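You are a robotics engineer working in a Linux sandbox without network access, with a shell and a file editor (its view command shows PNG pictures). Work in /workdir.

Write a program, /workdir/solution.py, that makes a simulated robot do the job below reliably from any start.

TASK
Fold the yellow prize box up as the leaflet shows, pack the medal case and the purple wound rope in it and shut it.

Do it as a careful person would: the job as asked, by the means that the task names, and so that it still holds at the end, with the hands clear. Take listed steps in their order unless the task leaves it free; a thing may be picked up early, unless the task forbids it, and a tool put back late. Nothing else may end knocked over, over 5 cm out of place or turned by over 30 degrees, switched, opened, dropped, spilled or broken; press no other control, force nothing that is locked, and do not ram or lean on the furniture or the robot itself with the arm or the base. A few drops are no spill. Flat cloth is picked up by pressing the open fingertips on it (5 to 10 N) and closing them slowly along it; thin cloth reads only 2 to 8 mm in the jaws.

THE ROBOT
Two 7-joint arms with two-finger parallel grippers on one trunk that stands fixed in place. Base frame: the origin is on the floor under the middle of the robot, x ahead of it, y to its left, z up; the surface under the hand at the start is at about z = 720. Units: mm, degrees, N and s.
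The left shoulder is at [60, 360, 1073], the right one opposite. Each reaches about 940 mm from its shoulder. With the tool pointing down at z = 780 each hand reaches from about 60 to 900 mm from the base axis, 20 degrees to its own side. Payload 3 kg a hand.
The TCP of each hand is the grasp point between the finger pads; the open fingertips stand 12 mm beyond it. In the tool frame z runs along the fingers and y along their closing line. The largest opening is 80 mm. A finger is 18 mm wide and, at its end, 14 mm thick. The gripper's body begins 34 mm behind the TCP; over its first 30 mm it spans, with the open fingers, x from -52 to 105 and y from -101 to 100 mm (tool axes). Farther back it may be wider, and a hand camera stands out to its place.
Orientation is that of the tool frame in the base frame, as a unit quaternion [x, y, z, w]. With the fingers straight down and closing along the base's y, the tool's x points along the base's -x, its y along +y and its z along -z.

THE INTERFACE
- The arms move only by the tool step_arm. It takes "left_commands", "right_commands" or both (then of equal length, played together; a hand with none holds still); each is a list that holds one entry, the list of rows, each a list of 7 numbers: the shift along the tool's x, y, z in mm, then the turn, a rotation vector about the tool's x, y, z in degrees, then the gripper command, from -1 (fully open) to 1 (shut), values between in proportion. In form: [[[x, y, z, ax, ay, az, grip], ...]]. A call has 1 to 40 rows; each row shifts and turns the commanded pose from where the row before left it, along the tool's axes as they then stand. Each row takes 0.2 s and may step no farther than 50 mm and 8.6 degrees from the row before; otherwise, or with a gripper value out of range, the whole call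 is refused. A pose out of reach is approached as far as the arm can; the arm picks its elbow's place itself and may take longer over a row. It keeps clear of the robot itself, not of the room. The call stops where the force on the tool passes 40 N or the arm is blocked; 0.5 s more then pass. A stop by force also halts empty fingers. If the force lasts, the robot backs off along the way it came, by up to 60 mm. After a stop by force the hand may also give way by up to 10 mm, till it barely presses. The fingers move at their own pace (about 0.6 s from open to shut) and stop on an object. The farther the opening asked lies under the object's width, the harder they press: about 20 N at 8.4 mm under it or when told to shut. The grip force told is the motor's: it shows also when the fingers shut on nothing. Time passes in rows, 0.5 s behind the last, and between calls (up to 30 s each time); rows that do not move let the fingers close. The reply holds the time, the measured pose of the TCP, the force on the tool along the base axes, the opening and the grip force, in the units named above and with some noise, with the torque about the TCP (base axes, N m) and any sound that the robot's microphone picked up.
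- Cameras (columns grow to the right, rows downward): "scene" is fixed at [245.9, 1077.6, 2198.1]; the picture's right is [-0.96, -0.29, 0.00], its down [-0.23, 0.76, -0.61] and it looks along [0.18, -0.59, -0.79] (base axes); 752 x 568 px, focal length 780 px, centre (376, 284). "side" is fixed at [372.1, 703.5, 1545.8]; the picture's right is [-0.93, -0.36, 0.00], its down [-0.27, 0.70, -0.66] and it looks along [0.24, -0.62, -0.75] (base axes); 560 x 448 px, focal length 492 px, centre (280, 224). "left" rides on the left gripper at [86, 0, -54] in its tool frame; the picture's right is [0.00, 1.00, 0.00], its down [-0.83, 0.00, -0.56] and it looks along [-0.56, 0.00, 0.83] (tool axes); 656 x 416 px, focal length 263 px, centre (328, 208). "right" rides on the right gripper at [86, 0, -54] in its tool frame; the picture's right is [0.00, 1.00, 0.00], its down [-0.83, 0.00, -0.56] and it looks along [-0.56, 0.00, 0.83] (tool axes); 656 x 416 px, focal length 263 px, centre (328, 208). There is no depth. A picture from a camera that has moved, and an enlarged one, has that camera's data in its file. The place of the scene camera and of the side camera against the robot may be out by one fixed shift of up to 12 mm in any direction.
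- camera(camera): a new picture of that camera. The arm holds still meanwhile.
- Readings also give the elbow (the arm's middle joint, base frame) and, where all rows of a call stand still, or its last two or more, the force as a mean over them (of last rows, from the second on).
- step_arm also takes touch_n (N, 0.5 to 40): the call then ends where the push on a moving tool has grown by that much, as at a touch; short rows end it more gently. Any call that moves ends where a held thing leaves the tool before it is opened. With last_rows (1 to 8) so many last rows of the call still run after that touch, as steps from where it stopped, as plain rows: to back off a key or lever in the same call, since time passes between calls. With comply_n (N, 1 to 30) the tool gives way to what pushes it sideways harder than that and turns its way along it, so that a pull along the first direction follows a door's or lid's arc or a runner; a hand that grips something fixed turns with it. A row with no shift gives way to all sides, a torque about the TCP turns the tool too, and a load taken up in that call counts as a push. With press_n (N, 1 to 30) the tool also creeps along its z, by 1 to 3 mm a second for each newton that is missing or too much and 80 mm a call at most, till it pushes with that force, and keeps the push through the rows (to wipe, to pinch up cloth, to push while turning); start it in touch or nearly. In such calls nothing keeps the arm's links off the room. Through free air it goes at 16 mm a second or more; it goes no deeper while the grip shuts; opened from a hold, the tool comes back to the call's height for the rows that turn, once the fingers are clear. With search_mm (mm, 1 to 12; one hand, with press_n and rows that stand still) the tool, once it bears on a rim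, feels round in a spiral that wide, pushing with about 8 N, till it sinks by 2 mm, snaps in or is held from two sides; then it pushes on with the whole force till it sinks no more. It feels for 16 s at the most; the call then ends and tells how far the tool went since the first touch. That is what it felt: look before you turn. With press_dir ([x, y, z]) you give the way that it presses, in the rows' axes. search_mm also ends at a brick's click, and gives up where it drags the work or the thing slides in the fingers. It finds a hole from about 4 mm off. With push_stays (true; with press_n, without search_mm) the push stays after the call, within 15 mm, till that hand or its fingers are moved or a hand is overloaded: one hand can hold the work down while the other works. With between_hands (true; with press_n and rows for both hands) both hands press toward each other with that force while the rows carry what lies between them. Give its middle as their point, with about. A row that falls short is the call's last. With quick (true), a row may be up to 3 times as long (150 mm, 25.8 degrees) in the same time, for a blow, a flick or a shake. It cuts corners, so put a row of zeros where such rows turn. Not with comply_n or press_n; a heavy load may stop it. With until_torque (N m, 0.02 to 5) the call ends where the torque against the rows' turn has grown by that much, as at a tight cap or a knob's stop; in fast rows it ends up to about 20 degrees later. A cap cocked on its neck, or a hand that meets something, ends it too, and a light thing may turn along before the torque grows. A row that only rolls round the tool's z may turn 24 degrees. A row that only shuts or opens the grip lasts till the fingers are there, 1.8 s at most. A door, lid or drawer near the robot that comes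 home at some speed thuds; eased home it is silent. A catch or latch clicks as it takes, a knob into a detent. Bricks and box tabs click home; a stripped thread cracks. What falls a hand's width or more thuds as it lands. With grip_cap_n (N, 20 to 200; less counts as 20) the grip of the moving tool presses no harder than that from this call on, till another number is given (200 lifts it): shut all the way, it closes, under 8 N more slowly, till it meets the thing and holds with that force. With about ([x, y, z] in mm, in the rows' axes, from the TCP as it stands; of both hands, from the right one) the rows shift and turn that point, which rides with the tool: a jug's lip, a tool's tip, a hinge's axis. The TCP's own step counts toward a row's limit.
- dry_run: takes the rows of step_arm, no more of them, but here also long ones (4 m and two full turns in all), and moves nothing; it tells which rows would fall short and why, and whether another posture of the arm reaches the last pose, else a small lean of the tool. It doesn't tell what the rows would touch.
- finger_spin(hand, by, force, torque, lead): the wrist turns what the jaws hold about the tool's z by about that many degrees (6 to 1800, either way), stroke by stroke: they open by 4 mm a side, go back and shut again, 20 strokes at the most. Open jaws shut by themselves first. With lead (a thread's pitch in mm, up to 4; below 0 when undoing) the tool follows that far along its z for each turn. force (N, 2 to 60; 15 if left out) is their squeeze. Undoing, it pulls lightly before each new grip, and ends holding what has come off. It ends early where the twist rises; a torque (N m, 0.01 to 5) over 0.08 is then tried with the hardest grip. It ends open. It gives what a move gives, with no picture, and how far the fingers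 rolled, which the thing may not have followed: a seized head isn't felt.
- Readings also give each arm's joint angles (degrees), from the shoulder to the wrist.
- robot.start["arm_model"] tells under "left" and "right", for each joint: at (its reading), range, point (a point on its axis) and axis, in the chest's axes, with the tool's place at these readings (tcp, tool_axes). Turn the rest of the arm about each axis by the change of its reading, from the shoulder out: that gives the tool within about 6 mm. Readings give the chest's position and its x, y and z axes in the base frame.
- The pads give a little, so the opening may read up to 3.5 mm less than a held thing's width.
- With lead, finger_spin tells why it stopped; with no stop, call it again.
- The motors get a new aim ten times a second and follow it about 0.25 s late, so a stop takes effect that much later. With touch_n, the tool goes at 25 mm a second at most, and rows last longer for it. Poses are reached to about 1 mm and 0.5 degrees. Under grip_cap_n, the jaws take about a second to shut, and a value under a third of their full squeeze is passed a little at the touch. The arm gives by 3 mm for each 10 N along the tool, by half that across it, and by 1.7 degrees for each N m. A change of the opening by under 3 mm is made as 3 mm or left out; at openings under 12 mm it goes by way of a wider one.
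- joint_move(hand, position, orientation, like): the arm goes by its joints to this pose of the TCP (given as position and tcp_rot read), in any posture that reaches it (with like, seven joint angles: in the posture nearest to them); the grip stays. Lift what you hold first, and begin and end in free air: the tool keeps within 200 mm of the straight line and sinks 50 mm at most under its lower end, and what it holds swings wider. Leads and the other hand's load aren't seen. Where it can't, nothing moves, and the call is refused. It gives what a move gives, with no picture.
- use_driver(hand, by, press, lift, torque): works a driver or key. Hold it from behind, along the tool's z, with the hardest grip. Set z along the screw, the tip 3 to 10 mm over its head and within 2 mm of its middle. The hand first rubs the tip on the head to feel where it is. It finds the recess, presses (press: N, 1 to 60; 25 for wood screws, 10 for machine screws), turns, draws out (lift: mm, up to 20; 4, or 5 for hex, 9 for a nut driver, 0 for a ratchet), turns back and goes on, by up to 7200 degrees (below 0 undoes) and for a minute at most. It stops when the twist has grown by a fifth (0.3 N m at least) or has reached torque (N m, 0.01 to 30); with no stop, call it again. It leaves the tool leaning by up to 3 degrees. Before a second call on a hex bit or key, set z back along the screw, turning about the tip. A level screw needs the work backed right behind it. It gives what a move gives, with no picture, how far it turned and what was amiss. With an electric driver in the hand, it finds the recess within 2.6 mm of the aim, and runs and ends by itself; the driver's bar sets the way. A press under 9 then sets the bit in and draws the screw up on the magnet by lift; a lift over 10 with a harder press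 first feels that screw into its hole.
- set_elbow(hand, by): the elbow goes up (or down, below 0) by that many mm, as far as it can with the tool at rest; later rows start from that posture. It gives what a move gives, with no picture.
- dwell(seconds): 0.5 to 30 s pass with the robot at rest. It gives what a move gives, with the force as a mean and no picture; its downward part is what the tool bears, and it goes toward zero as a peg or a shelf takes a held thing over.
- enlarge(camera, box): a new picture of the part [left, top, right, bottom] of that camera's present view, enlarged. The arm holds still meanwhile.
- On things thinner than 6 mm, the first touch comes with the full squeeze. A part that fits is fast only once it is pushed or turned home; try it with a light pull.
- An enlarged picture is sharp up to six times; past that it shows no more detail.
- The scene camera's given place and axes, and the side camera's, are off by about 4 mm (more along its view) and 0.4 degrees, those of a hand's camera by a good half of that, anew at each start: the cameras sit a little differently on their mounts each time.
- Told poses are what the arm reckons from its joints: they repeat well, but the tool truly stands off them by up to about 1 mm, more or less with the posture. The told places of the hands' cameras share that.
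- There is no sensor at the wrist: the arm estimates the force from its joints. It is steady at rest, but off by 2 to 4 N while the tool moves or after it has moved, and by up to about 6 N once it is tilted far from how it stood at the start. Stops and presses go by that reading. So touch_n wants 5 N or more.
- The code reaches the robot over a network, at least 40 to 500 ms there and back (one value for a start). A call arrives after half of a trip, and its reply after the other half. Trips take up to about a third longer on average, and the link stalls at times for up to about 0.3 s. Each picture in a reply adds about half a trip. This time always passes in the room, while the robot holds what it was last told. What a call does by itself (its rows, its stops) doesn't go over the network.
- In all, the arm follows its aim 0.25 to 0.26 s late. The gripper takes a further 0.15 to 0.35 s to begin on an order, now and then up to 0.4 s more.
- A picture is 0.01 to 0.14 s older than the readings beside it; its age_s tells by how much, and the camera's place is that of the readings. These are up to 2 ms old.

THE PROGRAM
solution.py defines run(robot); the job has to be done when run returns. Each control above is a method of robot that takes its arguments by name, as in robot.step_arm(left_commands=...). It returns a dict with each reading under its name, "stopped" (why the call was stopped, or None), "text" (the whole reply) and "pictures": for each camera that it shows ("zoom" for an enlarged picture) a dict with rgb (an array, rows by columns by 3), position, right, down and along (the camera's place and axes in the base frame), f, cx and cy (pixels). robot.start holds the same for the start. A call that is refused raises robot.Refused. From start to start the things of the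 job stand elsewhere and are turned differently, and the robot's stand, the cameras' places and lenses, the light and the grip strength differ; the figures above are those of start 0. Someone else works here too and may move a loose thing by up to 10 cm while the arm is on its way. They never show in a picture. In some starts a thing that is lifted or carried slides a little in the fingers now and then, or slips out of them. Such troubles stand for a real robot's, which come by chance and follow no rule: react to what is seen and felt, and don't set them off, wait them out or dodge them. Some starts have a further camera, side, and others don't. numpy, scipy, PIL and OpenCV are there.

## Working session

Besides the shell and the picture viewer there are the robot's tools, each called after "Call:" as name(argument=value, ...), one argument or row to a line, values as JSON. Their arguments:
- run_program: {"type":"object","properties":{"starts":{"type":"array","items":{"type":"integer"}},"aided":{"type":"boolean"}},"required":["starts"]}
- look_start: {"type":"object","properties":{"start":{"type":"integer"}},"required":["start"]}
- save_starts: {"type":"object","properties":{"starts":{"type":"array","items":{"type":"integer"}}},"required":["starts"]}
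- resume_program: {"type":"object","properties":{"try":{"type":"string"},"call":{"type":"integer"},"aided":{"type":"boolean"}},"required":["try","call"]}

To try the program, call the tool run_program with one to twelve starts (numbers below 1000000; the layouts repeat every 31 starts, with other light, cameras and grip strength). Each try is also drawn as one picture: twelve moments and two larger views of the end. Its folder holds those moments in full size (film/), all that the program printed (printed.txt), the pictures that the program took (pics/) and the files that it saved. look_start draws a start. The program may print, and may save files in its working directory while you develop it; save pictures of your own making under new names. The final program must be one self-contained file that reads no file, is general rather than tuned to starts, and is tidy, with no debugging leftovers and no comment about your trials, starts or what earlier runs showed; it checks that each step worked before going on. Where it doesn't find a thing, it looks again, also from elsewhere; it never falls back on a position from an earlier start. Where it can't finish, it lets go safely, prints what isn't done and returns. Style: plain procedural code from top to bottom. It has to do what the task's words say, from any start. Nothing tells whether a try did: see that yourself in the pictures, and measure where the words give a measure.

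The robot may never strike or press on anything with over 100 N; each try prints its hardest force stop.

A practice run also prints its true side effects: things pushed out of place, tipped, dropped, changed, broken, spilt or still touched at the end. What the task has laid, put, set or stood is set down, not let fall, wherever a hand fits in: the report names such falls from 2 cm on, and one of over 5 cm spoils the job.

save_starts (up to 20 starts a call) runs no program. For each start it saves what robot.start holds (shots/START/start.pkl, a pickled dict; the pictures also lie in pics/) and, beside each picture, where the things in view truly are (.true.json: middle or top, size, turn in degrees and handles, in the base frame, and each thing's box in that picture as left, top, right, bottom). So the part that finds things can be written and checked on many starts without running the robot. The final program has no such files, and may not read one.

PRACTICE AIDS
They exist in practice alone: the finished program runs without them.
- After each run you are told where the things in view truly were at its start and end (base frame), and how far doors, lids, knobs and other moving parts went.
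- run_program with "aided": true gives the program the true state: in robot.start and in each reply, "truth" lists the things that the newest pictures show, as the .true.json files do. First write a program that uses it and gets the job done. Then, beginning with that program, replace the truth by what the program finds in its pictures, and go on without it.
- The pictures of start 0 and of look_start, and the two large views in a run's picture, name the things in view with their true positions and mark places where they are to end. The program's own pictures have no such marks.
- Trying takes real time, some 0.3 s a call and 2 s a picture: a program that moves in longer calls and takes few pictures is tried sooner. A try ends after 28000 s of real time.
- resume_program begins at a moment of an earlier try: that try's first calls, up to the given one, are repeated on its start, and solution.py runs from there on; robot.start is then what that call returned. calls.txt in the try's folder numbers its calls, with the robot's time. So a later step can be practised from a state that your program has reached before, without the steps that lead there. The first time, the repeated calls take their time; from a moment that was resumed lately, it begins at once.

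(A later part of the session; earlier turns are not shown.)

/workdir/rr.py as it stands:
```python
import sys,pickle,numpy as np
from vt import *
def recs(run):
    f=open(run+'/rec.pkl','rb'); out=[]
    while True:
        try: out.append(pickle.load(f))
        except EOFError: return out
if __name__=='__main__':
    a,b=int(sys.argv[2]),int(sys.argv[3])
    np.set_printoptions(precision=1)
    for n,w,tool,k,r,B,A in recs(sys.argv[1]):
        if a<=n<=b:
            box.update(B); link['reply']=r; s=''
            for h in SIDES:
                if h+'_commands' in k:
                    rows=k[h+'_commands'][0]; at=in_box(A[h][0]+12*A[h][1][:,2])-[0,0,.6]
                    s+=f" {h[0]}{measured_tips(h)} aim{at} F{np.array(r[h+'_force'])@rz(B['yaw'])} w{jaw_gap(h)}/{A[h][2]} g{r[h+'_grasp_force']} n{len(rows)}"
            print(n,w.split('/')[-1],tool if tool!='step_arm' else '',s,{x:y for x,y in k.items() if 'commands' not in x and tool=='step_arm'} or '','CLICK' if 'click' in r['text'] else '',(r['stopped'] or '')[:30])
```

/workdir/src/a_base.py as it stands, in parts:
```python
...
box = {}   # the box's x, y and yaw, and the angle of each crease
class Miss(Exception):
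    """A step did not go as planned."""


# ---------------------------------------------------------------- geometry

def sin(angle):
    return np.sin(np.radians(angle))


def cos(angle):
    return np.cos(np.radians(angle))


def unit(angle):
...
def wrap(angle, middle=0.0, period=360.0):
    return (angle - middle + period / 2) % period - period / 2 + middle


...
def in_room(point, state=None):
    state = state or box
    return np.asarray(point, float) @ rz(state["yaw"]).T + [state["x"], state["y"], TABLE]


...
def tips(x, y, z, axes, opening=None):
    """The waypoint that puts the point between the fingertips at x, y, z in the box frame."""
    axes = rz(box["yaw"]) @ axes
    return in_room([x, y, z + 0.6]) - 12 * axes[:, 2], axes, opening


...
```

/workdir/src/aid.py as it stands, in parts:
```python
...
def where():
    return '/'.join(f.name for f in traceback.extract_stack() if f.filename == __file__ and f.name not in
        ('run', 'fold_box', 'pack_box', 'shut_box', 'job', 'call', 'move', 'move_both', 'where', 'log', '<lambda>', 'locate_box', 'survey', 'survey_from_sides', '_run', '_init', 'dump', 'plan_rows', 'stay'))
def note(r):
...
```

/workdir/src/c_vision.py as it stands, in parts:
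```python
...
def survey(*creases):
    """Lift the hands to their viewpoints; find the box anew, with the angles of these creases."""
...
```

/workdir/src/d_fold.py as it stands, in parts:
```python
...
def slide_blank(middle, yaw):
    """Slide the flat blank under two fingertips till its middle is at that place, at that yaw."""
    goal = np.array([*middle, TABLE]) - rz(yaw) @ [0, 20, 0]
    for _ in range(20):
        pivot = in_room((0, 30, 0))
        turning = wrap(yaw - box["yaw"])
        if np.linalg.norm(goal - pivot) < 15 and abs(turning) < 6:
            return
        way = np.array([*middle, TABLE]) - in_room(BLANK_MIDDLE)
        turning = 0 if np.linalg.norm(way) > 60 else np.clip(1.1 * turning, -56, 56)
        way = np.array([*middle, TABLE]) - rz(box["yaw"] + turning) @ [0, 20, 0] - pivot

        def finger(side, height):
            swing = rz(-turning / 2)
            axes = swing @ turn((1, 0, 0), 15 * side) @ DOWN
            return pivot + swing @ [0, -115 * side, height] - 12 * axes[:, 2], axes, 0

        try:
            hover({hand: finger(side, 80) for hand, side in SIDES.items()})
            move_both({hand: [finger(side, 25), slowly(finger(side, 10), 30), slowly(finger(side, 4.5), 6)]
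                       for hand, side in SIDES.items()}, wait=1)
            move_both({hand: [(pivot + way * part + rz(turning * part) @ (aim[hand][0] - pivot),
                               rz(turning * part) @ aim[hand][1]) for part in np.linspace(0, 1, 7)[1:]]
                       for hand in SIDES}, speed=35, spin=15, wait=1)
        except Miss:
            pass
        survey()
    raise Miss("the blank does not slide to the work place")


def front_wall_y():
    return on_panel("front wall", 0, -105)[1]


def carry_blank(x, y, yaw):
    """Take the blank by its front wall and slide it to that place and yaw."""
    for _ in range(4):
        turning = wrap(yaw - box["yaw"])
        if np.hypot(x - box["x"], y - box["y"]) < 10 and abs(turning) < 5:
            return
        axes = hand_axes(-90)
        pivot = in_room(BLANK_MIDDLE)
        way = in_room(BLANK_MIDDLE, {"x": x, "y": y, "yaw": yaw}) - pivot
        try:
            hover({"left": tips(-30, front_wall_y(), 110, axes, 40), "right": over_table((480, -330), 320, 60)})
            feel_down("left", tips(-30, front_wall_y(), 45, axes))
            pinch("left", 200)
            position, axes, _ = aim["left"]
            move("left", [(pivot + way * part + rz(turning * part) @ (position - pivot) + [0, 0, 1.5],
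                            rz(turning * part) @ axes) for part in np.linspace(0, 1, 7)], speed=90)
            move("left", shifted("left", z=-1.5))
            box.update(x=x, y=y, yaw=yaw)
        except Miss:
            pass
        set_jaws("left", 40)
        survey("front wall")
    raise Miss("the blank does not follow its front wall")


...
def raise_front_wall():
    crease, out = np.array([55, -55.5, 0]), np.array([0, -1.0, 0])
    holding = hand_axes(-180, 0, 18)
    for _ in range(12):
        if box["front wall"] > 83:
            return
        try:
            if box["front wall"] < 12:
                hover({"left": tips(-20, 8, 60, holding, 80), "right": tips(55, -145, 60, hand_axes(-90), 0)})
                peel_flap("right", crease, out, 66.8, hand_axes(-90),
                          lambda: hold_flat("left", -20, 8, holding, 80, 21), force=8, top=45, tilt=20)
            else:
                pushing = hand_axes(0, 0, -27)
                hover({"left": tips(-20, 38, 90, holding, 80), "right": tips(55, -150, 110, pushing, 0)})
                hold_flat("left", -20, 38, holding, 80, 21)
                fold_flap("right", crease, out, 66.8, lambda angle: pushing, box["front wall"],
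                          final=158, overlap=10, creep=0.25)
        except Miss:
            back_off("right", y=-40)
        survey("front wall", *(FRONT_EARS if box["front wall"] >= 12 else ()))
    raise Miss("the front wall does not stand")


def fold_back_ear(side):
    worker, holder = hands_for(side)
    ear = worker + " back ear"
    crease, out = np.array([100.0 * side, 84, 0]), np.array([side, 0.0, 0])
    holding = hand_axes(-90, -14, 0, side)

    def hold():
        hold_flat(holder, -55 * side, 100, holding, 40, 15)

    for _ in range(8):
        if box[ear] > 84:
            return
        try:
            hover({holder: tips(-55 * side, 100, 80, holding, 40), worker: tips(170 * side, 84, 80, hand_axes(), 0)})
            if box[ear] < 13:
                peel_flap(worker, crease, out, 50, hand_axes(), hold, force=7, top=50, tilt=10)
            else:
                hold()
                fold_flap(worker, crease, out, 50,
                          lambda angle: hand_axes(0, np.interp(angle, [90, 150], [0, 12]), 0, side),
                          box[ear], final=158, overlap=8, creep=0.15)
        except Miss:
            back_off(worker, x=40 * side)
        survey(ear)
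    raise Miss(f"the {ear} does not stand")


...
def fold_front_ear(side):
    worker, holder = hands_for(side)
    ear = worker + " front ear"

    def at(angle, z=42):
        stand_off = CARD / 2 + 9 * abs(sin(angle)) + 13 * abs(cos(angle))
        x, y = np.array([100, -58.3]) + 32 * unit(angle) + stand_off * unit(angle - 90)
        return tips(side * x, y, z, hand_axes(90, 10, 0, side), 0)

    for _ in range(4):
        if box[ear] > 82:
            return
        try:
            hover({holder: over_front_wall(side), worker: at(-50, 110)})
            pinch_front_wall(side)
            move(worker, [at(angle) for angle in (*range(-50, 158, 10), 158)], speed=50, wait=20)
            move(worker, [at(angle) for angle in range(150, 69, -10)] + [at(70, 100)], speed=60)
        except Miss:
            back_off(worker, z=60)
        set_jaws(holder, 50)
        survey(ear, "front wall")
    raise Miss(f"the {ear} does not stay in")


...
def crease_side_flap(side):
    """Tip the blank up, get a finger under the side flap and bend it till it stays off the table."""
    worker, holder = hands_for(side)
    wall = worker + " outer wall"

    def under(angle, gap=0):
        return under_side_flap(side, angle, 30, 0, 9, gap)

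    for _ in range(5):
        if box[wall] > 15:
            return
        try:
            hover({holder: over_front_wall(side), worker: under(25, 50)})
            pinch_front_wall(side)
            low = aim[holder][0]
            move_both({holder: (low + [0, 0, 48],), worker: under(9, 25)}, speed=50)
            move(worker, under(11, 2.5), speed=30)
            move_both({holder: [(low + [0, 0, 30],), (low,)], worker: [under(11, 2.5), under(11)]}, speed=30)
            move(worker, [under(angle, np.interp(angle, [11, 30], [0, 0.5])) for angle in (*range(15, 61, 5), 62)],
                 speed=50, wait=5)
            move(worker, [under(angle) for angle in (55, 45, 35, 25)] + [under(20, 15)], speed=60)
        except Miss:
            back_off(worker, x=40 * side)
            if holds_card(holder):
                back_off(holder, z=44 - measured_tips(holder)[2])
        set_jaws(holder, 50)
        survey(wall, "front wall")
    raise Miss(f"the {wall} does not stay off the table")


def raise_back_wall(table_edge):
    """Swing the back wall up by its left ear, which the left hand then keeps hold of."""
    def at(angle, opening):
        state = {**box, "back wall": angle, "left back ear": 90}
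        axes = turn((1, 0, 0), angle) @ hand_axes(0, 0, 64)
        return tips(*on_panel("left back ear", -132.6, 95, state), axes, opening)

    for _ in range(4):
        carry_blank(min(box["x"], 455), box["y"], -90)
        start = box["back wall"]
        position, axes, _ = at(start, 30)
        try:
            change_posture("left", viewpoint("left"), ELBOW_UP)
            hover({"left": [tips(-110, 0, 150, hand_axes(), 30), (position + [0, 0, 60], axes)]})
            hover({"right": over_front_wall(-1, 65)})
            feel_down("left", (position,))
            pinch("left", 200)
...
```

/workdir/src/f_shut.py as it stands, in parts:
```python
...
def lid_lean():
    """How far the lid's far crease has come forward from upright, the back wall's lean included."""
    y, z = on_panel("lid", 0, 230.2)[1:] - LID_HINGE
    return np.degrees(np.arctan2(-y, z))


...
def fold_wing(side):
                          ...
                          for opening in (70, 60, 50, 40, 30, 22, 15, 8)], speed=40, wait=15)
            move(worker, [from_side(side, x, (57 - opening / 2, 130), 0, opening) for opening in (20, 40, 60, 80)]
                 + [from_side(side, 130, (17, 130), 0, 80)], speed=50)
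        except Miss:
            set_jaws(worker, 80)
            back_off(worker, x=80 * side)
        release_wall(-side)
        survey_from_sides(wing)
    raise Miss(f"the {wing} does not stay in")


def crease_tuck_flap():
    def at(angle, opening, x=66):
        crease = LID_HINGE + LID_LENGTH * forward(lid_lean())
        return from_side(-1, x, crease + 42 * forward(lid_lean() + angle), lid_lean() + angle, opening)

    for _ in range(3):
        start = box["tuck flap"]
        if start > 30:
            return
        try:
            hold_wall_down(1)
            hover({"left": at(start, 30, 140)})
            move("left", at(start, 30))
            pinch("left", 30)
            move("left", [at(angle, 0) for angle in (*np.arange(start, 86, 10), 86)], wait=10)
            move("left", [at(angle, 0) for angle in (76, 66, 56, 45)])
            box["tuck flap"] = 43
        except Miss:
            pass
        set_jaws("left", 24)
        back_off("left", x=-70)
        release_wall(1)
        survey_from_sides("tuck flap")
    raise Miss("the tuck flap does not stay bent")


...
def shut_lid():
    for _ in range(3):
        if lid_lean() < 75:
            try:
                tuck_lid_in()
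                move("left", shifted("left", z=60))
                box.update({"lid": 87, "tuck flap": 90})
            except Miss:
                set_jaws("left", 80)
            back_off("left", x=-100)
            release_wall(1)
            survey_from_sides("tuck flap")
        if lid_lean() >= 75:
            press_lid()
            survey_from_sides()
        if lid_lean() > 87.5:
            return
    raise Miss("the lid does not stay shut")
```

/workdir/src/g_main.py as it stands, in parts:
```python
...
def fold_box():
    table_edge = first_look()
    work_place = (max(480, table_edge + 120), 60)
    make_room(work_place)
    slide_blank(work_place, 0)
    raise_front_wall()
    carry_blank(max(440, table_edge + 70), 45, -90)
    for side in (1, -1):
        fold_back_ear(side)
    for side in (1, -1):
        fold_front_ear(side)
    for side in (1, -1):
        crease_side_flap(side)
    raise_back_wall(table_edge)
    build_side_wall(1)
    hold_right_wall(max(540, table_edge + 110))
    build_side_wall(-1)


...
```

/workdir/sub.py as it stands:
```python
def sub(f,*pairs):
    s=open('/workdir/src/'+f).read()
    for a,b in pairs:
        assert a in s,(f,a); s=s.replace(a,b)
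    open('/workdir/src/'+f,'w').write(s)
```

```bash
cd /workdir; ./sm runs/110_start124 runs/110_start125 runs/110_start128 runs/110_start132
```

```text
== runs/110_start124

  15    20 mounts [ 0.5  2.5 -2.   0.2  0.2 -0.1] [-0.5  1.3 -0.5  0.   0.2  0.3] 0.95 err(-0.2,0.8,0.1)
 15 item: medal [ 541. -257.] 121 err[1.2 0.1] 0.1 z728.0 tilt0 | purpl [700. 412.] -69 err[-2.6 -2.5] 1.8 z736.0 tilt0
  15    20 edge 398.0
 17 item: medal [ 542. -259.] 121 err[-0.5 0.9] -0.2 z728.0 tilt0 | medal [ 599. -310.] 0 err[-0.3 0.3] 0.2 z728.0 tilt0
 31 make_room: (582,121,-52) err(0.0,0.8,0.1)
 40 slide_blank: (500,41,-50) err(-0.1,1.1,0.0) | (485,30,-51) err(0.2,0.7,0.1)
 51 item: purpl [702. 411.] -70 err[-0.8 -1.4] 0.8 z736.0 tilt0
 56 make_room: (485,30,-51) err(0.1,0.7,0.2)
 65 slide_blank: (512,19,-16) err(-0.5,1.1,0.0)
  68   130    MISS slide_blank stopped in row 3 (right hand): the force l[-18.2 143.2   6.3] q[ -8  37  25 133  -1  11   7] r[ 19.  -82
 74 slide_blank: (512,17,-14) err(-0.4,1.0,0.1) | (510,11,-5) err(-0.6,1.0,-0.0)
  95   180    MISS raise_front_wall/peel_flap stopped in row 3 (left hand): the force  l[-17.9   8.7   6.1] q[  4  41  27 129  -8   7 -
 102 raise_front_wall: fw4 err(-0.5,1.1,-0.0)
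 109   205    MISS raise_front_wall/peel_flap stopped in row 3 (left hand): the force  l[-19.4   9.    6.4] q[  4  41  27 130  -8   6 -
 116 raise_front_wall: fw4 err(-0.7,0.9,-0.1)
 123   229    MISS raise_front_wall/peel_flap stopped in row 4 (left hand): the force  l[-20.    8.5   5.3] q[  4  41  27 130  -8   6 -
 130 raise_front_wall: fw4 err(-0.6,0.9,-0.1) | fw19 err(-0.7,0.8,-0.1)
 149   285    MISS raise_front_wall/fold_flap stopped in row 30 (left hand): the force l[-18.2  40.    5.3] q[  1  39  27 133   0   4 -
 156 raise_front_wall: fw71 lfe-4 rfe-4 err(-0.5,1.1,-0.0) | fw87 lfe-22 rfe-20 err(-0.6,0.7,-0.0)
 181 carry_blank: (453,47,-91) fw74 err(-0.0,0.6,0.1) | (454,45,-90) fw89 err(-0.0,0.1,-0.0) | (452,45,-91) fw86 err(-0.0,0.4,0.0) | (464,45,-90) fw88 err(0.1,0.5,0.1)
 217   418    MISS carry_blank the blank does not follow its front wall l[-197.3   18.8  319.8] q[-23 -22  37 140  15  59 -76] r[196.7 
 217   418 FAILED the blank does not follow its front wall
== runs/110_start125

  15    19 mounts [ 0.5  0.4 -2.6 -0.1  0.1 -0.1] [-0.6  3.2  5.8 -0.3  0.   0.1] 0.96 err(0.6,0.0,-0.2)
 15 item: medal [ 653. -349.] 42 err[ 0.4 -2.6] -0.4 z728.0 tilt0 | purpl [708. 232.] 64 err[0.4 1.2] -1.9 z736.0 tilt0
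  15    19 edge 400.0
 17 item: purpl [708. 232.] 65 err[0.1 1.3] -1.2 z736.0 tilt0 | purpl [611. 405.] 0 err[0.8 0.4] 0.2 z736.0 tilt0
 31 make_room: (549,-34,-105) err(0.6,0.2,-0.2)
 40 slide_blank: (486,63,-105) err(0.7,0.1,-0.2) | (475,72,-104) err(0.6,0.5,-0.2)
 51 item: medal [ 655. -351.] 42 err[ 0.1 -0.4] -0.3 z728.0 tilt0
 56 make_room: (475,72,-104) err(0.6,0.3,-0.2)
 65 slide_blank: (487,38,-57) err(0.5,0.2,-0.1) | (488,6,-20) err(0.4,0.3,-0.1) | (499,9,-9) err(0.1,0.4,-0.2) | (508,9,-4) err(-0.0,0.2,-0.2)
 107 raise_front_wall: fw5 err(0.1,0.4,-0.2)
 114   209    MISS raise_front_wall/peel_flap stopped in row 3 (left hand): the force  l[-20.2   8.5   5.4] q[  5  41  27 130  -8   6 -
 121 raise_front_wall: fw4 err(0.1,0.1,-0.2) | fw16 err(0.1,0.2,-0.2) | fw86 lfe-15 rfe-14 err(-0.1,0.5,-0.2)
 161 carry_blank: (467,45,-90) fw86 err(0.8,-0.0,-0.2)
 176 fold_back_ear: rbe11 err(0.9,0.2,-0.2) | rbe33 err(0.8,0.2,-0.1) | rbe92 err(0.7,0.3,-0.1) | lbe15 err(0.7,0.6,-0.1) | lbe92 err(0.9,0.2,-0.2)
 261 fold_front_ear: fw86 rfe93 err(0.6,0.2,-0.1) | fw86 lfe93 err(1.0,0.2,-0.1)
 289 crease_side_flap: fw86 row27 err(0.9,0.0,-0.1) | fw85 low26 err(1.1,0.6,-0.1)
 316 carry_blank: (453,46,-90) fw87 err(0.9,0.2,-0.1)
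 327 raise_back_wall: (452,46,-90) bw84 err(0.9,0.3,-0.1)
 351 build_side_wall: (451,44,-90) bw86 err(0.8,0.9,-0.1)
 357 hold_right_wall: (540,44,-90) bw86 low22 err(0.5,-0.9,-0.4)
 380 build_side_wall: (538,46,-90) bw89 err(0.5,0.2,-0.2)
 382 item: medal [ 655. -351.] 42 err[ 0.3 -0.2] -0.2 z728.0 tilt0
 396 pack: bw89 err(0.7,0.1,-0.2)
 398 item: medal [531. 46.] 0 err[-2. 0.3] -0.8 z731.0 tilt0
 398   814 packed medal True [-0.4 -8.7 11. ] -89 0
 401 item: purpl [611. 405.] 0 err[0.8 0.2] 0.1 z736.0 tilt0
 416 pack: bw89 err(0.0,-0.2,-0.2)
 418 item: purpl [540. 46.] 91 err[ 0.2 -2.8] 1.2 z756.0 tilt0
 418   856 packed purpl True [-5.7  0.  36. ] 0 0
 425   868 mounts [-0.1 -0.7 -3.8 -0.   0.1 -0.1] [ 0.3  3.1  5.  -0.1  0.   0.1] 0.88 err(0.0,-0.2,-0.2)
 438 fold_wing: bw89 l2 rlwg94 err(0.3,-0.3,-0.4) d37['0.85'] | bw90 l0 llwg94 err(1.0,-0.2,-0.3)
 466 crease_tuck_flap: bw89 l2 tf45 err(0.8,-0.1,-0.3)
 483 shut_lid: bw91 l84 tf96 err(1.5,-0.3,-0.1) | bw91 l90 err(1.5,-0.4,-0.1)
 492  1014 END
== runs/110_start128

  15    17 mounts [-0.4  0.4 -6.7  0.2  0.1 -0. ] [ 2.5 -1.7  2.3 -0.1  0.2  0.1] 0.97 err(-0.4,-0.6,-0.1)
 15 item: medal [ 559. -224.] 140 err[0.6 0.8] -0.3 z728.0 tilt0 | purpl [584. 512.] 26 err[ 3.9 -0. ] -0.1 z736.0 tilt0
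  15    17 edge 400.0
 17 item: medal [ 560. -222.] 140 err[ 1.4 -1.3] -0.3 z728.0 tilt0 | medal [ 601. -308.] 180 err[-0.2 -2.3] -0.2 z728.0 tilt0
 31 make_room: (597,123,-69) err(-0.5,-0.5,-0.0)
 40 slide_blank: (494,51,-69) err(-0.7,-0.4,0.0) | (476,43,-68) err(-0.8,-0.2,-0.0)
 51 item: purpl [579. 509.] 25 err[-1.8 0. ] -0.6 z736.0 tilt0 | purpl [610. 406.] 0 err[-0.9 -1.4] 0.2 z736.0 tilt0
 65 make_room: (476,43,-68) err(-0.8,-0.2,-0.1)
  68   111    MISS slide_blank stopped in row 18 (right hand): the forc l[-101.8   60.4    6.1] q[ -4  34  25 142  10   0  14] r[123.3 
 74 slide_blank: (487,25,-41) err(-0.9,0.0,-0.0)
  77   130    MISS slide_blank stopped in row 16 (right hand): the forc l[-81.5 100.9   5.9] q[ -2  34  24 142  12  -2  19] r[106.2 -34
 83 slide_blank: (502,12,-17) err(-0.9,0.1,0.0) | (511,10,-5) err(-1.2,0.0,-0.1)
 107 raise_front_wall: fw2 err(-1.1,-0.2,-0.1) | fw15 err(-1.3,0.3,-0.1) | fw85 lfe-14 rfe-14 err(-1.2,0.2,-0.0)
 147 carry_blank: (467,46,-90) fw86 err(-0.6,-0.5,-0.1)
 162 fold_back_ear: rbe19 err(-0.6,-0.6,-0.1) | rbe91 err(-0.3,-0.4,0.0) | lbe18 err(-0.5,0.3,-0.1) | lbe92 err(-0.7,-0.2,-0.1)
 216 fold_front_ear: fw86 rfe93 err(-0.3,-0.5,-0.0) | fw86 lfe95 err(-0.1,-0.6,-0.1)
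 244 crease_side_flap: fw86 row26 err(-0.3,-0.4,-0.1) | fw86 low26 err(-0.5,-0.4,0.0)
 271 carry_blank: (452,46,-90) fw87 err(-0.7,-0.1,-0.1)
 282 raise_back_wall: (450,47,-91) bw86 err(-1.1,-0.5,-0.0)
 306 build_side_wall: (447,44,-90) bw86 err(-0.4,0.9,-0.4)
 312 hold_right_wall: (541,43,-90) bw86 low22 err(-0.5,-1.5,-0.2)
 335 build_side_wall: (537,44,-90) bw89 err(-0.5,-0.2,-0.1)
 337 item: medal [ 601. -308.] 0 err[-0.3 -2.3] 0.1 z728.0 tilt0
 351 pack: bw89 err(-0.9,-0.4,-0.0)
 353 item: medal [530. 46.] 0 err[-1.7 -1.9] 0.3 z731.0 tilt0
 353   696 packed medal True [-0.  -9.1 11. ] -90 0
 356 item: purpl [610. 406.] 0 err[-0.9 -1.2] 0.2 z736.0 tilt0
 371 pack: bw89 err(-1.0,-0.7,0.0)
 373 item: purpl [539. 45.] 91 err[-1.1 -1.7] 1.1 z756.0 tilt0
 373   738 packed purpl True [-7.3 -0.  36. ] 0 0
 380   749 mounts [-1.7 -0.5 -7.7  0.2  0.2  0.1] [ 0.8 -1.4  0.9  0.2  0.2 -0. ] 0.9 err(-1.0,-0.5,0.0)
 393 fold_wing: bw89 l1 rlwg94 err(-0.6,-0.9,-0.5) d35['0.85']
 400   793    >> fold_wing stopped in row 9 (left hand): the held thing left the tool; the commanded pose is now the measured one
 407 fold_wing: bw91 l1 llwg95 err(-0.3,-0.4,0.0)
 422 crease_tuck_flap: bw89 l3 tf45 err(-0.3,-0.4,-0.3)
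 439 shut_lid: bw91 l87 tf90 err(-0.0,-0.4,0.1) | bw91 l93 err(-0.4,-0.6,0.1)
 448   890 END
== runs/110_start132

  15    19 mounts [ 1.   0.5 -0.6 -0.1  0.2  0.3] [-0.3  1.2  5.1  0.   0.1 -0.1] 0.98 err(0.4,0.2,-0.1)
 15 item: medal [ 538. -176.] 150 err[ 0.5 -0.4] -0.5 z728.0 tilt0 | purpl [600. 462.] -53 err[-0.9 -1.1] 2.7 z736.0 tilt0
  15    19 edge 352.0
 17 item: medal [ 539. -177.] 150 err[-0.6 -0.3] -0.6 z728.0 tilt0 | medal [ 600. -311.] 0 err[-0.6 0.9] 0.0 z728.0 tilt0
 31 make_room: (532,134,-61) err(0.5,0.3,-0.1)
 40 slide_blank: (451,43,-57) err(0.1,0.5,-0.0) | (442,37,-60) err(0.0,0.3,0.0)
 51 item: purpl [600. 462.] -55 err[-0.4 -0.7] 1.0 z736.0 tilt0
 56 make_room: (442,37,-60) err(0.2,0.4,-0.0)
  59   104    MISS slide_blank stopped in row 15 (right hand): the forc l[-93.4  84.    6.3] q[ -6  33  27 146   8   0  11] r[111.5 -21
 65 slide_blank: (453,25,-37) err(0.2,0.4,-0.1)
  68   124    MISS slide_blank stopped in row 14 (right hand): the forc l[-70.3 113.6   6.3] q[ -4  32  26 146  10  -3  14] r[ 86.8 -53
 74 slide_blank: (469,16,-18) err(-0.1,0.5,-0.0) | (474,12,-5) err(-0.1,0.4,-0.1)
 103 raise_front_wall: fw17 err(0.0,0.4,-0.1) | fw87 lfe-21 rfe-20 err(-0.4,0.6,-0.2)
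 128 carry_blank: (436,43,-90) fw87 err(0.3,0.4,-0.1)
 143 fold_back_ear: rbe19 err(0.4,0.2,0.0) | rbe92 err(0.1,0.2,-0.1) | lbe16 err(0.5,0.2,-0.1) | lbe92 err(0.5,0.3,-0.0)
 197 fold_front_ear: fw85 rfe88 err(0.5,0.0,-0.1) | fw86 lfe95 err(0.4,0.2,-0.0)
 225 crease_side_flap: fw86 row26 err(0.3,0.5,0.1) | fw85 low25 err(0.4,0.4,-0.0)
 251 raise_back_wall: (437,44,-90) bw84 err(1.1,0.9,-0.2)
 274 build_side_wall: (437,42,-91) bw86 err(0.4,1.0,-0.3)
 280 hold_right_wall: (541,42,-91) bw86 low22 err(0.2,-0.9,-0.3)
 303 build_side_wall: (539,45,-91) bw89 err(-0.5,0.2,0.1)
 305 item: medal [ 600. -311.] 0 err[-0.6 0.8] 0.3 z728.0 tilt0
 319 pack: bw89 err(-0.2,-0.0,-0.1)
 321 item: medal [532. 45.] 180 err[-2.3 -0.1] 0.8 z731.0 tilt0
 321   698 packed medal True [-0.2 -8.4 11. ] 90 0
 324 item: purpl [601. 462.] -55 err[-0.2 -0.7] 1.1 z736.0 tilt0
 339 pack: bw89 err(-0.2,0.4,-0.1)
 341 item: purpl [539. 44.] -92 err[-0.1 3. ] -0.7 z756.0 tilt0
 341   740 packed purpl True [ 6.1 -2.2 36. ] 0 0
 348   752 mounts [ 0.7 -1.3 -1.7  0.1  0.2  0.3] [-0.   0.2  4.6  0.3  0.  -0.1] 0.95 err(-0.4,0.4,-0.1)
 361 fold_wing: bw89 l2 rlwg94 err(0.0,0.4,-0.2) | bw90 l2 llwg95 err(0.5,0.2,0.2)
 389 crease_tuck_flap: bw89 l3 tf45 err(0.4,0.5,-0.1)
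 406 shut_lid: bw91 l84 tf92 err(0.9,0.1,-0.1) | bw91 l94 err(1.4,0.4,-0.1)
 415   901 END
```

```bash
cd /workdir; python3 rr.py runs/110_start124 170 212 | grep -v "hover\|change_post"; python3 rr.py runs/110_start124 90 96 | cut -c1-200;  python3 rr.py runs/110_start124 146 150 | cut -c1-200
```

```text
171 feel_down   l[-30.1 -57.9  45.7] aim[-30.  -57.7  45. ] F[-0.4 -1.5 -1. ] w39.6/40 g0.0 n3 {'touch_n': 12}  
172 pinch   l[-30.1 -58.1  44.7] aim[-30.  -57.7  45. ] F[-0.2 -0.9 -1.3] w2.4/0 g29.0 n7 {'grip_cap_n': 200}  
173 carry_blank   l[-106.1   35.5   46.9] aim[-105.9   35.4   46.5] F[-0.1 -2.5 -0.4] w2.7/0 g29.1 n19   
174 carry_blank   l[-105.9   35.2   45.9] aim[-105.9   35.4   45. ] F[-0.1 -2.8 -0.4] w2.7/0 g29.0 n1   
175 set_jaws   l[-29.8 -57.8  45.8] aim[-30.  -57.7  45. ] F[ 2.6 -0.3 -0.6] w39.6/40 g0.3 n4   
183 feel_down   l[-30.7 -69.4  44.8] aim[-30.  -68.9  45. ] F[ 1.5 -1.6 -0.6] w39.6/40 g0.0 n3 {'touch_n': 12}  
184 pinch   l[-30.2 -69.9  46.2] aim[-30.  -68.9  45. ] F[-0.4 -2.9  5.2] w2.7/0 g28.9 n7 {'grip_cap_n': 200}  
185 carry_blank   l[-28.  -54.1  46.2] aim[-27.4 -54.2  46.5] F[ 1.3 -2.1  0. ] w2.7/0 g28.3 n7   
186 carry_blank   l[-28.  -54.   46.2] aim[-27.4 -54.2  45. ] F[ 0.6 -2.   2.3] w2.7/0 g29.0 n1   
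187 set_jaws   l[-30.9 -68.6  45.1] aim[-30.  -68.9  45. ] F[ 0.7 -1.5 -0.8] w39.9/40 g0.0 n4   
195 feel_down   l[-30.6 -56.7  45. ] aim[-30.  -56.6  45. ] F[ 1.1 -0.8 -0.9] w39.9/40 g0.0 n3 {'touch_n': 12}  
196 pinch   l[-30.5 -56.6  45.1] aim[-30.  -56.6  45. ] F[ 1.1 -0.6 -0.9] w2.7/0 g29.3 n7 {'grip_cap_n': 200}  
197 carry_blank   l[-30.2 -42.5  46.3] aim[-30.  -42.9  46.5] F[ 0.6 -1.1 -0.7] w2.7/0 g29.1 n7   
198 carry_blank   l[-30.1 -42.3  45.4] aim[-30.  -42.9  45. ] F[ 0.5 -1.2 -0.1] w2.7/0 g29.3 n1   
199 set_jaws   l[-30.1 -56.1  45.4] aim[-30.  -56.6  45. ] F[ 0.7 -1.6 -0.6] w39.6/40 g0.1 n4   
207 feel_down   l[-30.7 -59.4  44.9] aim[-30.  -59.2  45. ] F[ 1.9 -1.  -1.1] w39.6/40 g0.0 n3 {'touch_n': 12}  
208 pinch   l[-30.8 -59.3  45. ] aim[-30.  -59.2  45. ] F[ 1.5 -1.7 -0.9] w2.7/0 g29.3 n7 {'grip_cap_n': 200}  
209 carry_blank   l[-30.2 -43.9  46.2] aim[-29.3 -43.7  46.5] F[ 0.4 -0.7 -1.6] w2.7/0 g29.0 n7   
210 carry_blank   l[-30.1 -43.6  45. ] aim[-29.3 -43.7  45. ] F[-0.2 -0.2 -1.3] w2.7/0 g29.2 n1   
211 set_jaws   l[-30.8 -59.1  45. ] aim[-30.  -59.2  45. ] F[-0.3 -0.3 -1.5] w39.6/40 g0.0 n4   
90 peel_flap   r[  55.9 -135.4    0.4] aim[  55.  -137.3   -0.2] F[ 2.8 -7.9  0.4] w0.0/0 g22.9 n7 {'press_n': 8, 'press_dir': [-0.0005597427834003634, 0.9999980212918848, -0.0019089526791454712]}  
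91 peel_flap   r[  54.  -100.4   45.5] aim[  55.  -114.6   42.7] F[ 0.7  2.3 -0.1] w0.0/0 g23.0 n14 {'press_n': 8, 'press_dir': [-0.0005597427834003634, 0.9999980212918848, -0.0019089526791454712]}  
92 peel_flap   r[  54.3 -142.4   45.8] aim[  54.  -142.1   45.5] F[0.8 2.3 0.8] w0.0/0 g22.6 n4   
93 peel_flap   r[  55.1 -141.5   -0.5] aim[  55.  -141.3   -0.2] F[ 1.1  2.2 -0.8] w0.0/0 g21.9 n9   
94 peel_flap   r[  54.7 -137.8    0.2] aim[  55.  -137.3   -0.2] F[ 1.7  2.5 -0.5] w0.0/0 g22.8 n2   
95 peel_flap   r[  55.6 -133.2    0.2] aim[  55.  -137.3   -0.2] F[ 0.7  2.8 -0.9] w0.0/0 g22.7 n7 {'press_n': 8, 'press_dir': [-0.0005597427834003634, 0.9999980212918848, -0.0019089526791454712]}  st
96 back_off   r[  56.  -174.4    0.2] aim[  55.6 -173.2    0.2] F[ 1.1  1.7 -1.7] w0.0/0 g23.3 n4   
146 hover   l[-20.3  37.5  90.6] aim[-20.  38.  90.] F[-1.2 -0.5 -0.3] w79.8/80 g0.1 n11 r[  55.7 -150.2  109.9] aim[  55. -150.  110.] F[-1.   1.9 -1.4] w0.0/0 g22.4 n11   
147 hold_flat   l[-19.5  38.5   5.2] aim[-20.   38.   -0.7] F[-4.6  0.4 13.8] w79.5/80 g0.0 n16   
148 fold_flap   r[  54.1 -131.3    5.6] aim[  55.  -131.5    5.7] F[ 0.6  1.8 -1.3] w0.0/0 g23.1 n7   
149 fold_flap   r[ 56.2 -18.6  32.2] aim[ 55.  -11.4  21.4] F[-0.2  0.4  6.8] w0.0/0 g22.8 n40   stopped in row 30 (left hand):
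150 back_off   r[ 56.1 -59.4  29.4] aim[ 56.2 -58.6  32.2] F[ 1.5  2.2 -1.6] w0.0/0 g22.6 n4   
```

View /workdir/runs/110_start124/film.png

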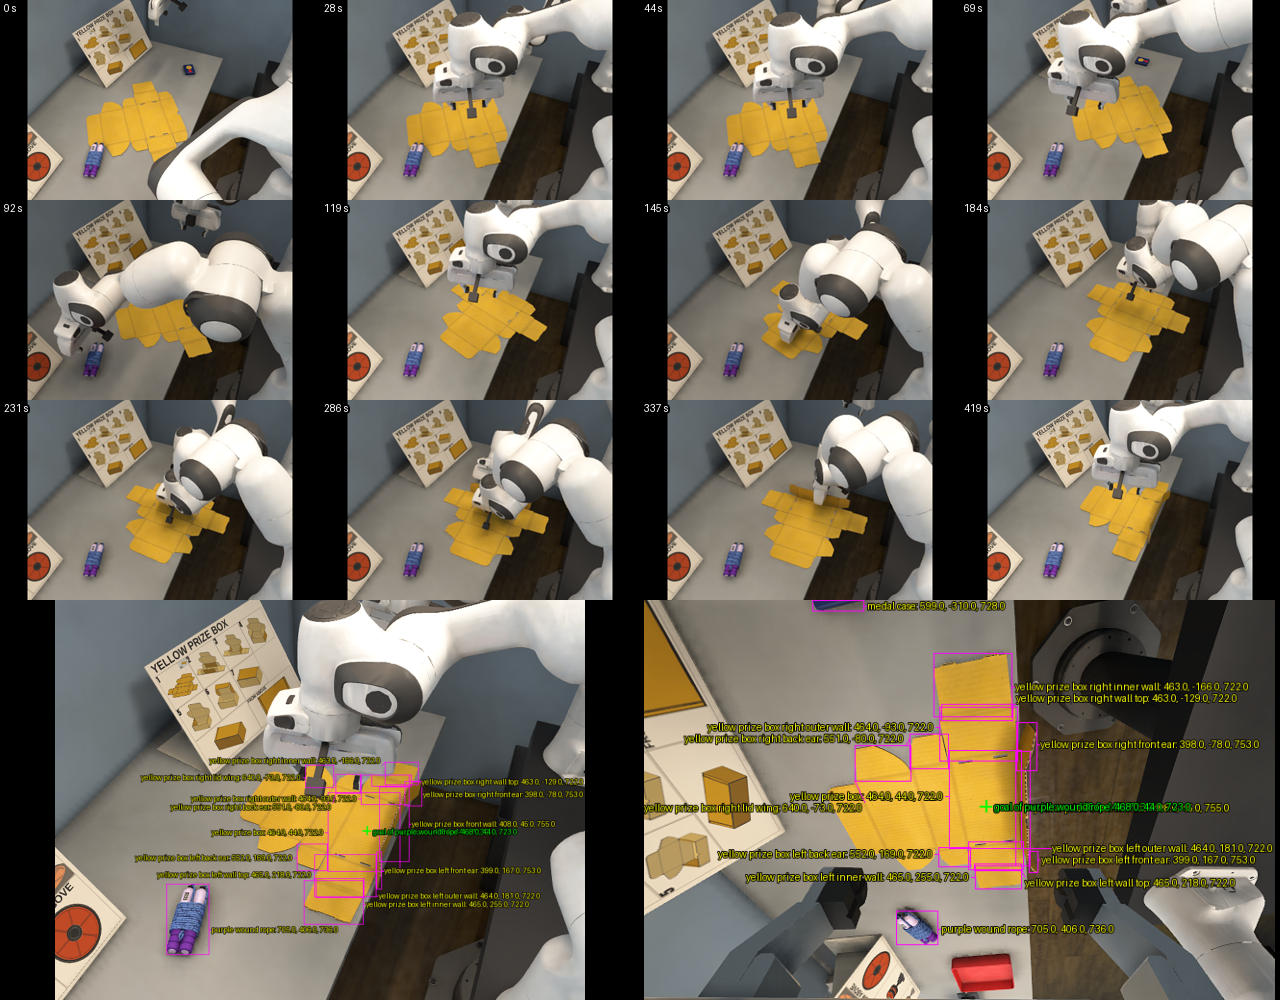

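```bash
cd /workdir; cat > /tmp/e.py <<'E'
from sub import sub
sub('a_base.py',('''    """A step did not go as planned."""

''','''    """A step did not go as planned."""


def until(done, tries, trouble):
    """Count off the tries at a step while it is not done; it is a Miss if they run out."""
    for _ in range(tries):
        if done():
            return
        yield
    if not done():
        raise Miss(trouble)

'''))
sub('d_fold.py',
('''    for _ in range(20):
        pivot = in_room((0, 30, 0))
        turning = wrap(yaw - box["yaw"])
        if np.linalg.norm(goal - pivot) < 15 and abs(turning) < 6:
            return
''','''
    def there():
        return np.linalg.norm(goal - in_room((0, 30, 0))) < 15 and abs(wrap(yaw - box["yaw"])) < 6

    for _ in until(there, 20, "the blank does not slide to the work place"):
        pivot = in_room((0, 30, 0))
        turning = wrap(yaw - box["yaw"])
'''),
('''        survey()
    raise Miss("the blank does not slide to the work place")
''','''        survey()
'''),
('''def carry_blank(x, y, yaw):
    """Take the blank by its front wall and slide it to that place and yaw."""
    for _ in range(4):
        turning = wrap(yaw - box["yaw"])
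        if np.hypot(x - box["x"], y - box["y"]) < 10 and abs(turning) < 5:
            return
''','''def carry_blank(x, y, yaw, within):
    """Take the blank by its front wall and slide it to that place and yaw."""
    def there():
        return np.hypot(x - box["x"], y - box["y"]) < within and abs(wrap(yaw - box["yaw"])) < 5

    for _ in until(there, 6, "the blank does not follow its front wall"):
        turning = wrap(yaw - box["yaw"])
'''),
('''tips(-30, front_wall_y(), 45, axes))''','''tips(-30, front_wall_y(), 32, axes))'''),
('''        survey("front wall")
    raise Miss("the blank does not follow its front wall")
''','''        survey("front wall")
'''),
('''    for _ in range(12):
        if box["front wall"] > 83:
            return
''','''    for _ in until(lambda: box["front wall"] > 83, 14, "the front wall does not stand"):
'''),
('''    raise Miss("the front wall does not stand")
''',''),
('''    for _ in range(8):
        if box[ear] > 84:
            return
''','''    for _ in until(lambda: box[ear] > 84, 10, f"the {ear} does not stand"):
'''),
('''    raise Miss(f"the {ear} does not stand")
''',''),
('''    for _ in range(4):
        if box[ear] > 82:
            return
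''','''    for _ in until(lambda: box[ear] > 82, 4, f"the {ear} does not stay in"):
'''),
('''    raise Miss(f"the {ear} does not stay in")
''',''),
('''    for _ in range(5):
        if box[wall] > 15:
            return
''','''    for _ in until(lambda: box[wall] > 15, 5, f"the {wall} does not stay off the table"):
'''),
('''    raise Miss(f"the {wall} does not stay off the table")
''',''),
('''carry_blank(min(box["x"], 455), box["y"], -90)''','''carry_blank(min(box["x"], 455), 45, -90, within=12)'''),
)
sub('g_main.py',('''45, -90)''','''45, -90, within=18)'''))
sub('f_shut.py',
('''    for _ in range(4):
        if box[wing] > 84:
            return
''','''    for _ in until(lambda: box[wing] > 84, 4, f"the {wing} does not stay in"):
'''),
('''    raise Miss(f"the {wing} does not stay in")
''',''),
('''    for _ in range(3):
        start = box["tuck flap"]
        if start > 30:
            return
''','''    for _ in until(lambda: box["tuck flap"] > 30, 4, "the tuck flap does not stay bent"):
        start = box["tuck flap"]
'''),
('''    raise Miss("the tuck flap does not stay bent")
''',''),
('''    for _ in range(3):
        if lid_lean() < 75:''','''    for _ in until(lambda: lid_lean() > 87.5, 4, "the lid does not stay shut"):
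        if lid_lean() < 75:'''),
('''        if lid_lean() > 87.5:
            return
    raise Miss("the lid does not stay shut")
''',''))
E
python3 /tmp/e.py; sed -i "s/'where', 'log',/'where', 'log', 'until',/" src/aid.py; ./b src/aid.py src/cmp.py; sed -n 1,45p src/d_fold.py; tail -22 src/f_shut.py
```

```text
# ---------------------------------------------------------------- sliding the blank

def slide_blank(middle, yaw):
    """Slide the flat blank under two fingertips till its middle is at that place, at that yaw."""
    goal = np.array([*middle, TABLE]) - rz(yaw) @ [0, 20, 0]

    def there():
        return np.linalg.norm(goal - in_room((0, 30, 0))) < 15 and abs(wrap(yaw - box["yaw"])) < 6

    for _ in until(there, 20, "the blank does not slide to the work place"):
        pivot = in_room((0, 30, 0))
        turning = wrap(yaw - box["yaw"])
        way = np.array([*middle, TABLE]) - in_room(BLANK_MIDDLE)
        turning = 0 if np.linalg.norm(way) > 60 else np.clip(1.1 * turning, -56, 56)
        way = np.array([*middle, TABLE]) - rz(box["yaw"] + turning) @ [0, 20, 0] - pivot

        def finger(side, height):
            swing = rz(-turning / 2)
            axes = swing @ turn((1, 0, 0), 15 * side) @ DOWN
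            return pivot + swing @ [0, -115 * side, height] - 12 * axes[:, 2], axes, 0

        try:
            hover({hand: finger(side, 80) for hand, side in SIDES.items()})
            move_both({hand: [finger(side, 25), slowly(finger(side, 10), 30), slowly(finger(side, 4.5), 6)]
                       for hand, side in SIDES.items()}, wait=1)
            move_both({hand: [(pivot + way * part + rz(turning * part) @ (aim[hand][0] - pivot),
                               rz(turning * part) @ aim[hand][1]) for part in np.linspace(0, 1, 7)[1:]]
                       for hand in SIDES}, speed=35, spin=15, wait=1)
        except Miss:
            pass
        survey()


def front_wall_y():
    return on_panel("front wall", 0, -105)[1]


def carry_blank(x, y, yaw, within):
    """Take the blank by its front wall and slide it to that place and yaw."""
    def there():
        return np.hypot(x - box["x"], y - box["y"]) < within and abs(wrap(yaw - box["yaw"])) < 5

    for _ in until(there, 6, "the blank does not follow its front wall"):
        turning = wrap(yaw - box["yaw"])
        axes = hand_axes(-90)
    move("left", slowly(tips(0, -40, 66, axes), 8), touch_n=9)
    stay("left", 10)
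    move("left", [tips(0, -40, 120, axes), tips(-150, -40, 160, hand_axes(-90, 45, 0, -1))])


def shut_lid():
    for _ in until(lambda: lid_lean() > 87.5, 4, "the lid does not stay shut"):
        if lid_lean() < 75:
            try:
                tuck_lid_in()
                move("left", shifted("left", z=60))
                box.update({"lid": 87, "tuck flap": 90})
            except Miss:
                set_jaws("left", 80)
            back_off("left", x=-100)
            release_wall(1)
            survey_from_sides("tuck flap")
        if lid_lean() >= 75:
            press_lid()
            survey_from_sides()
```

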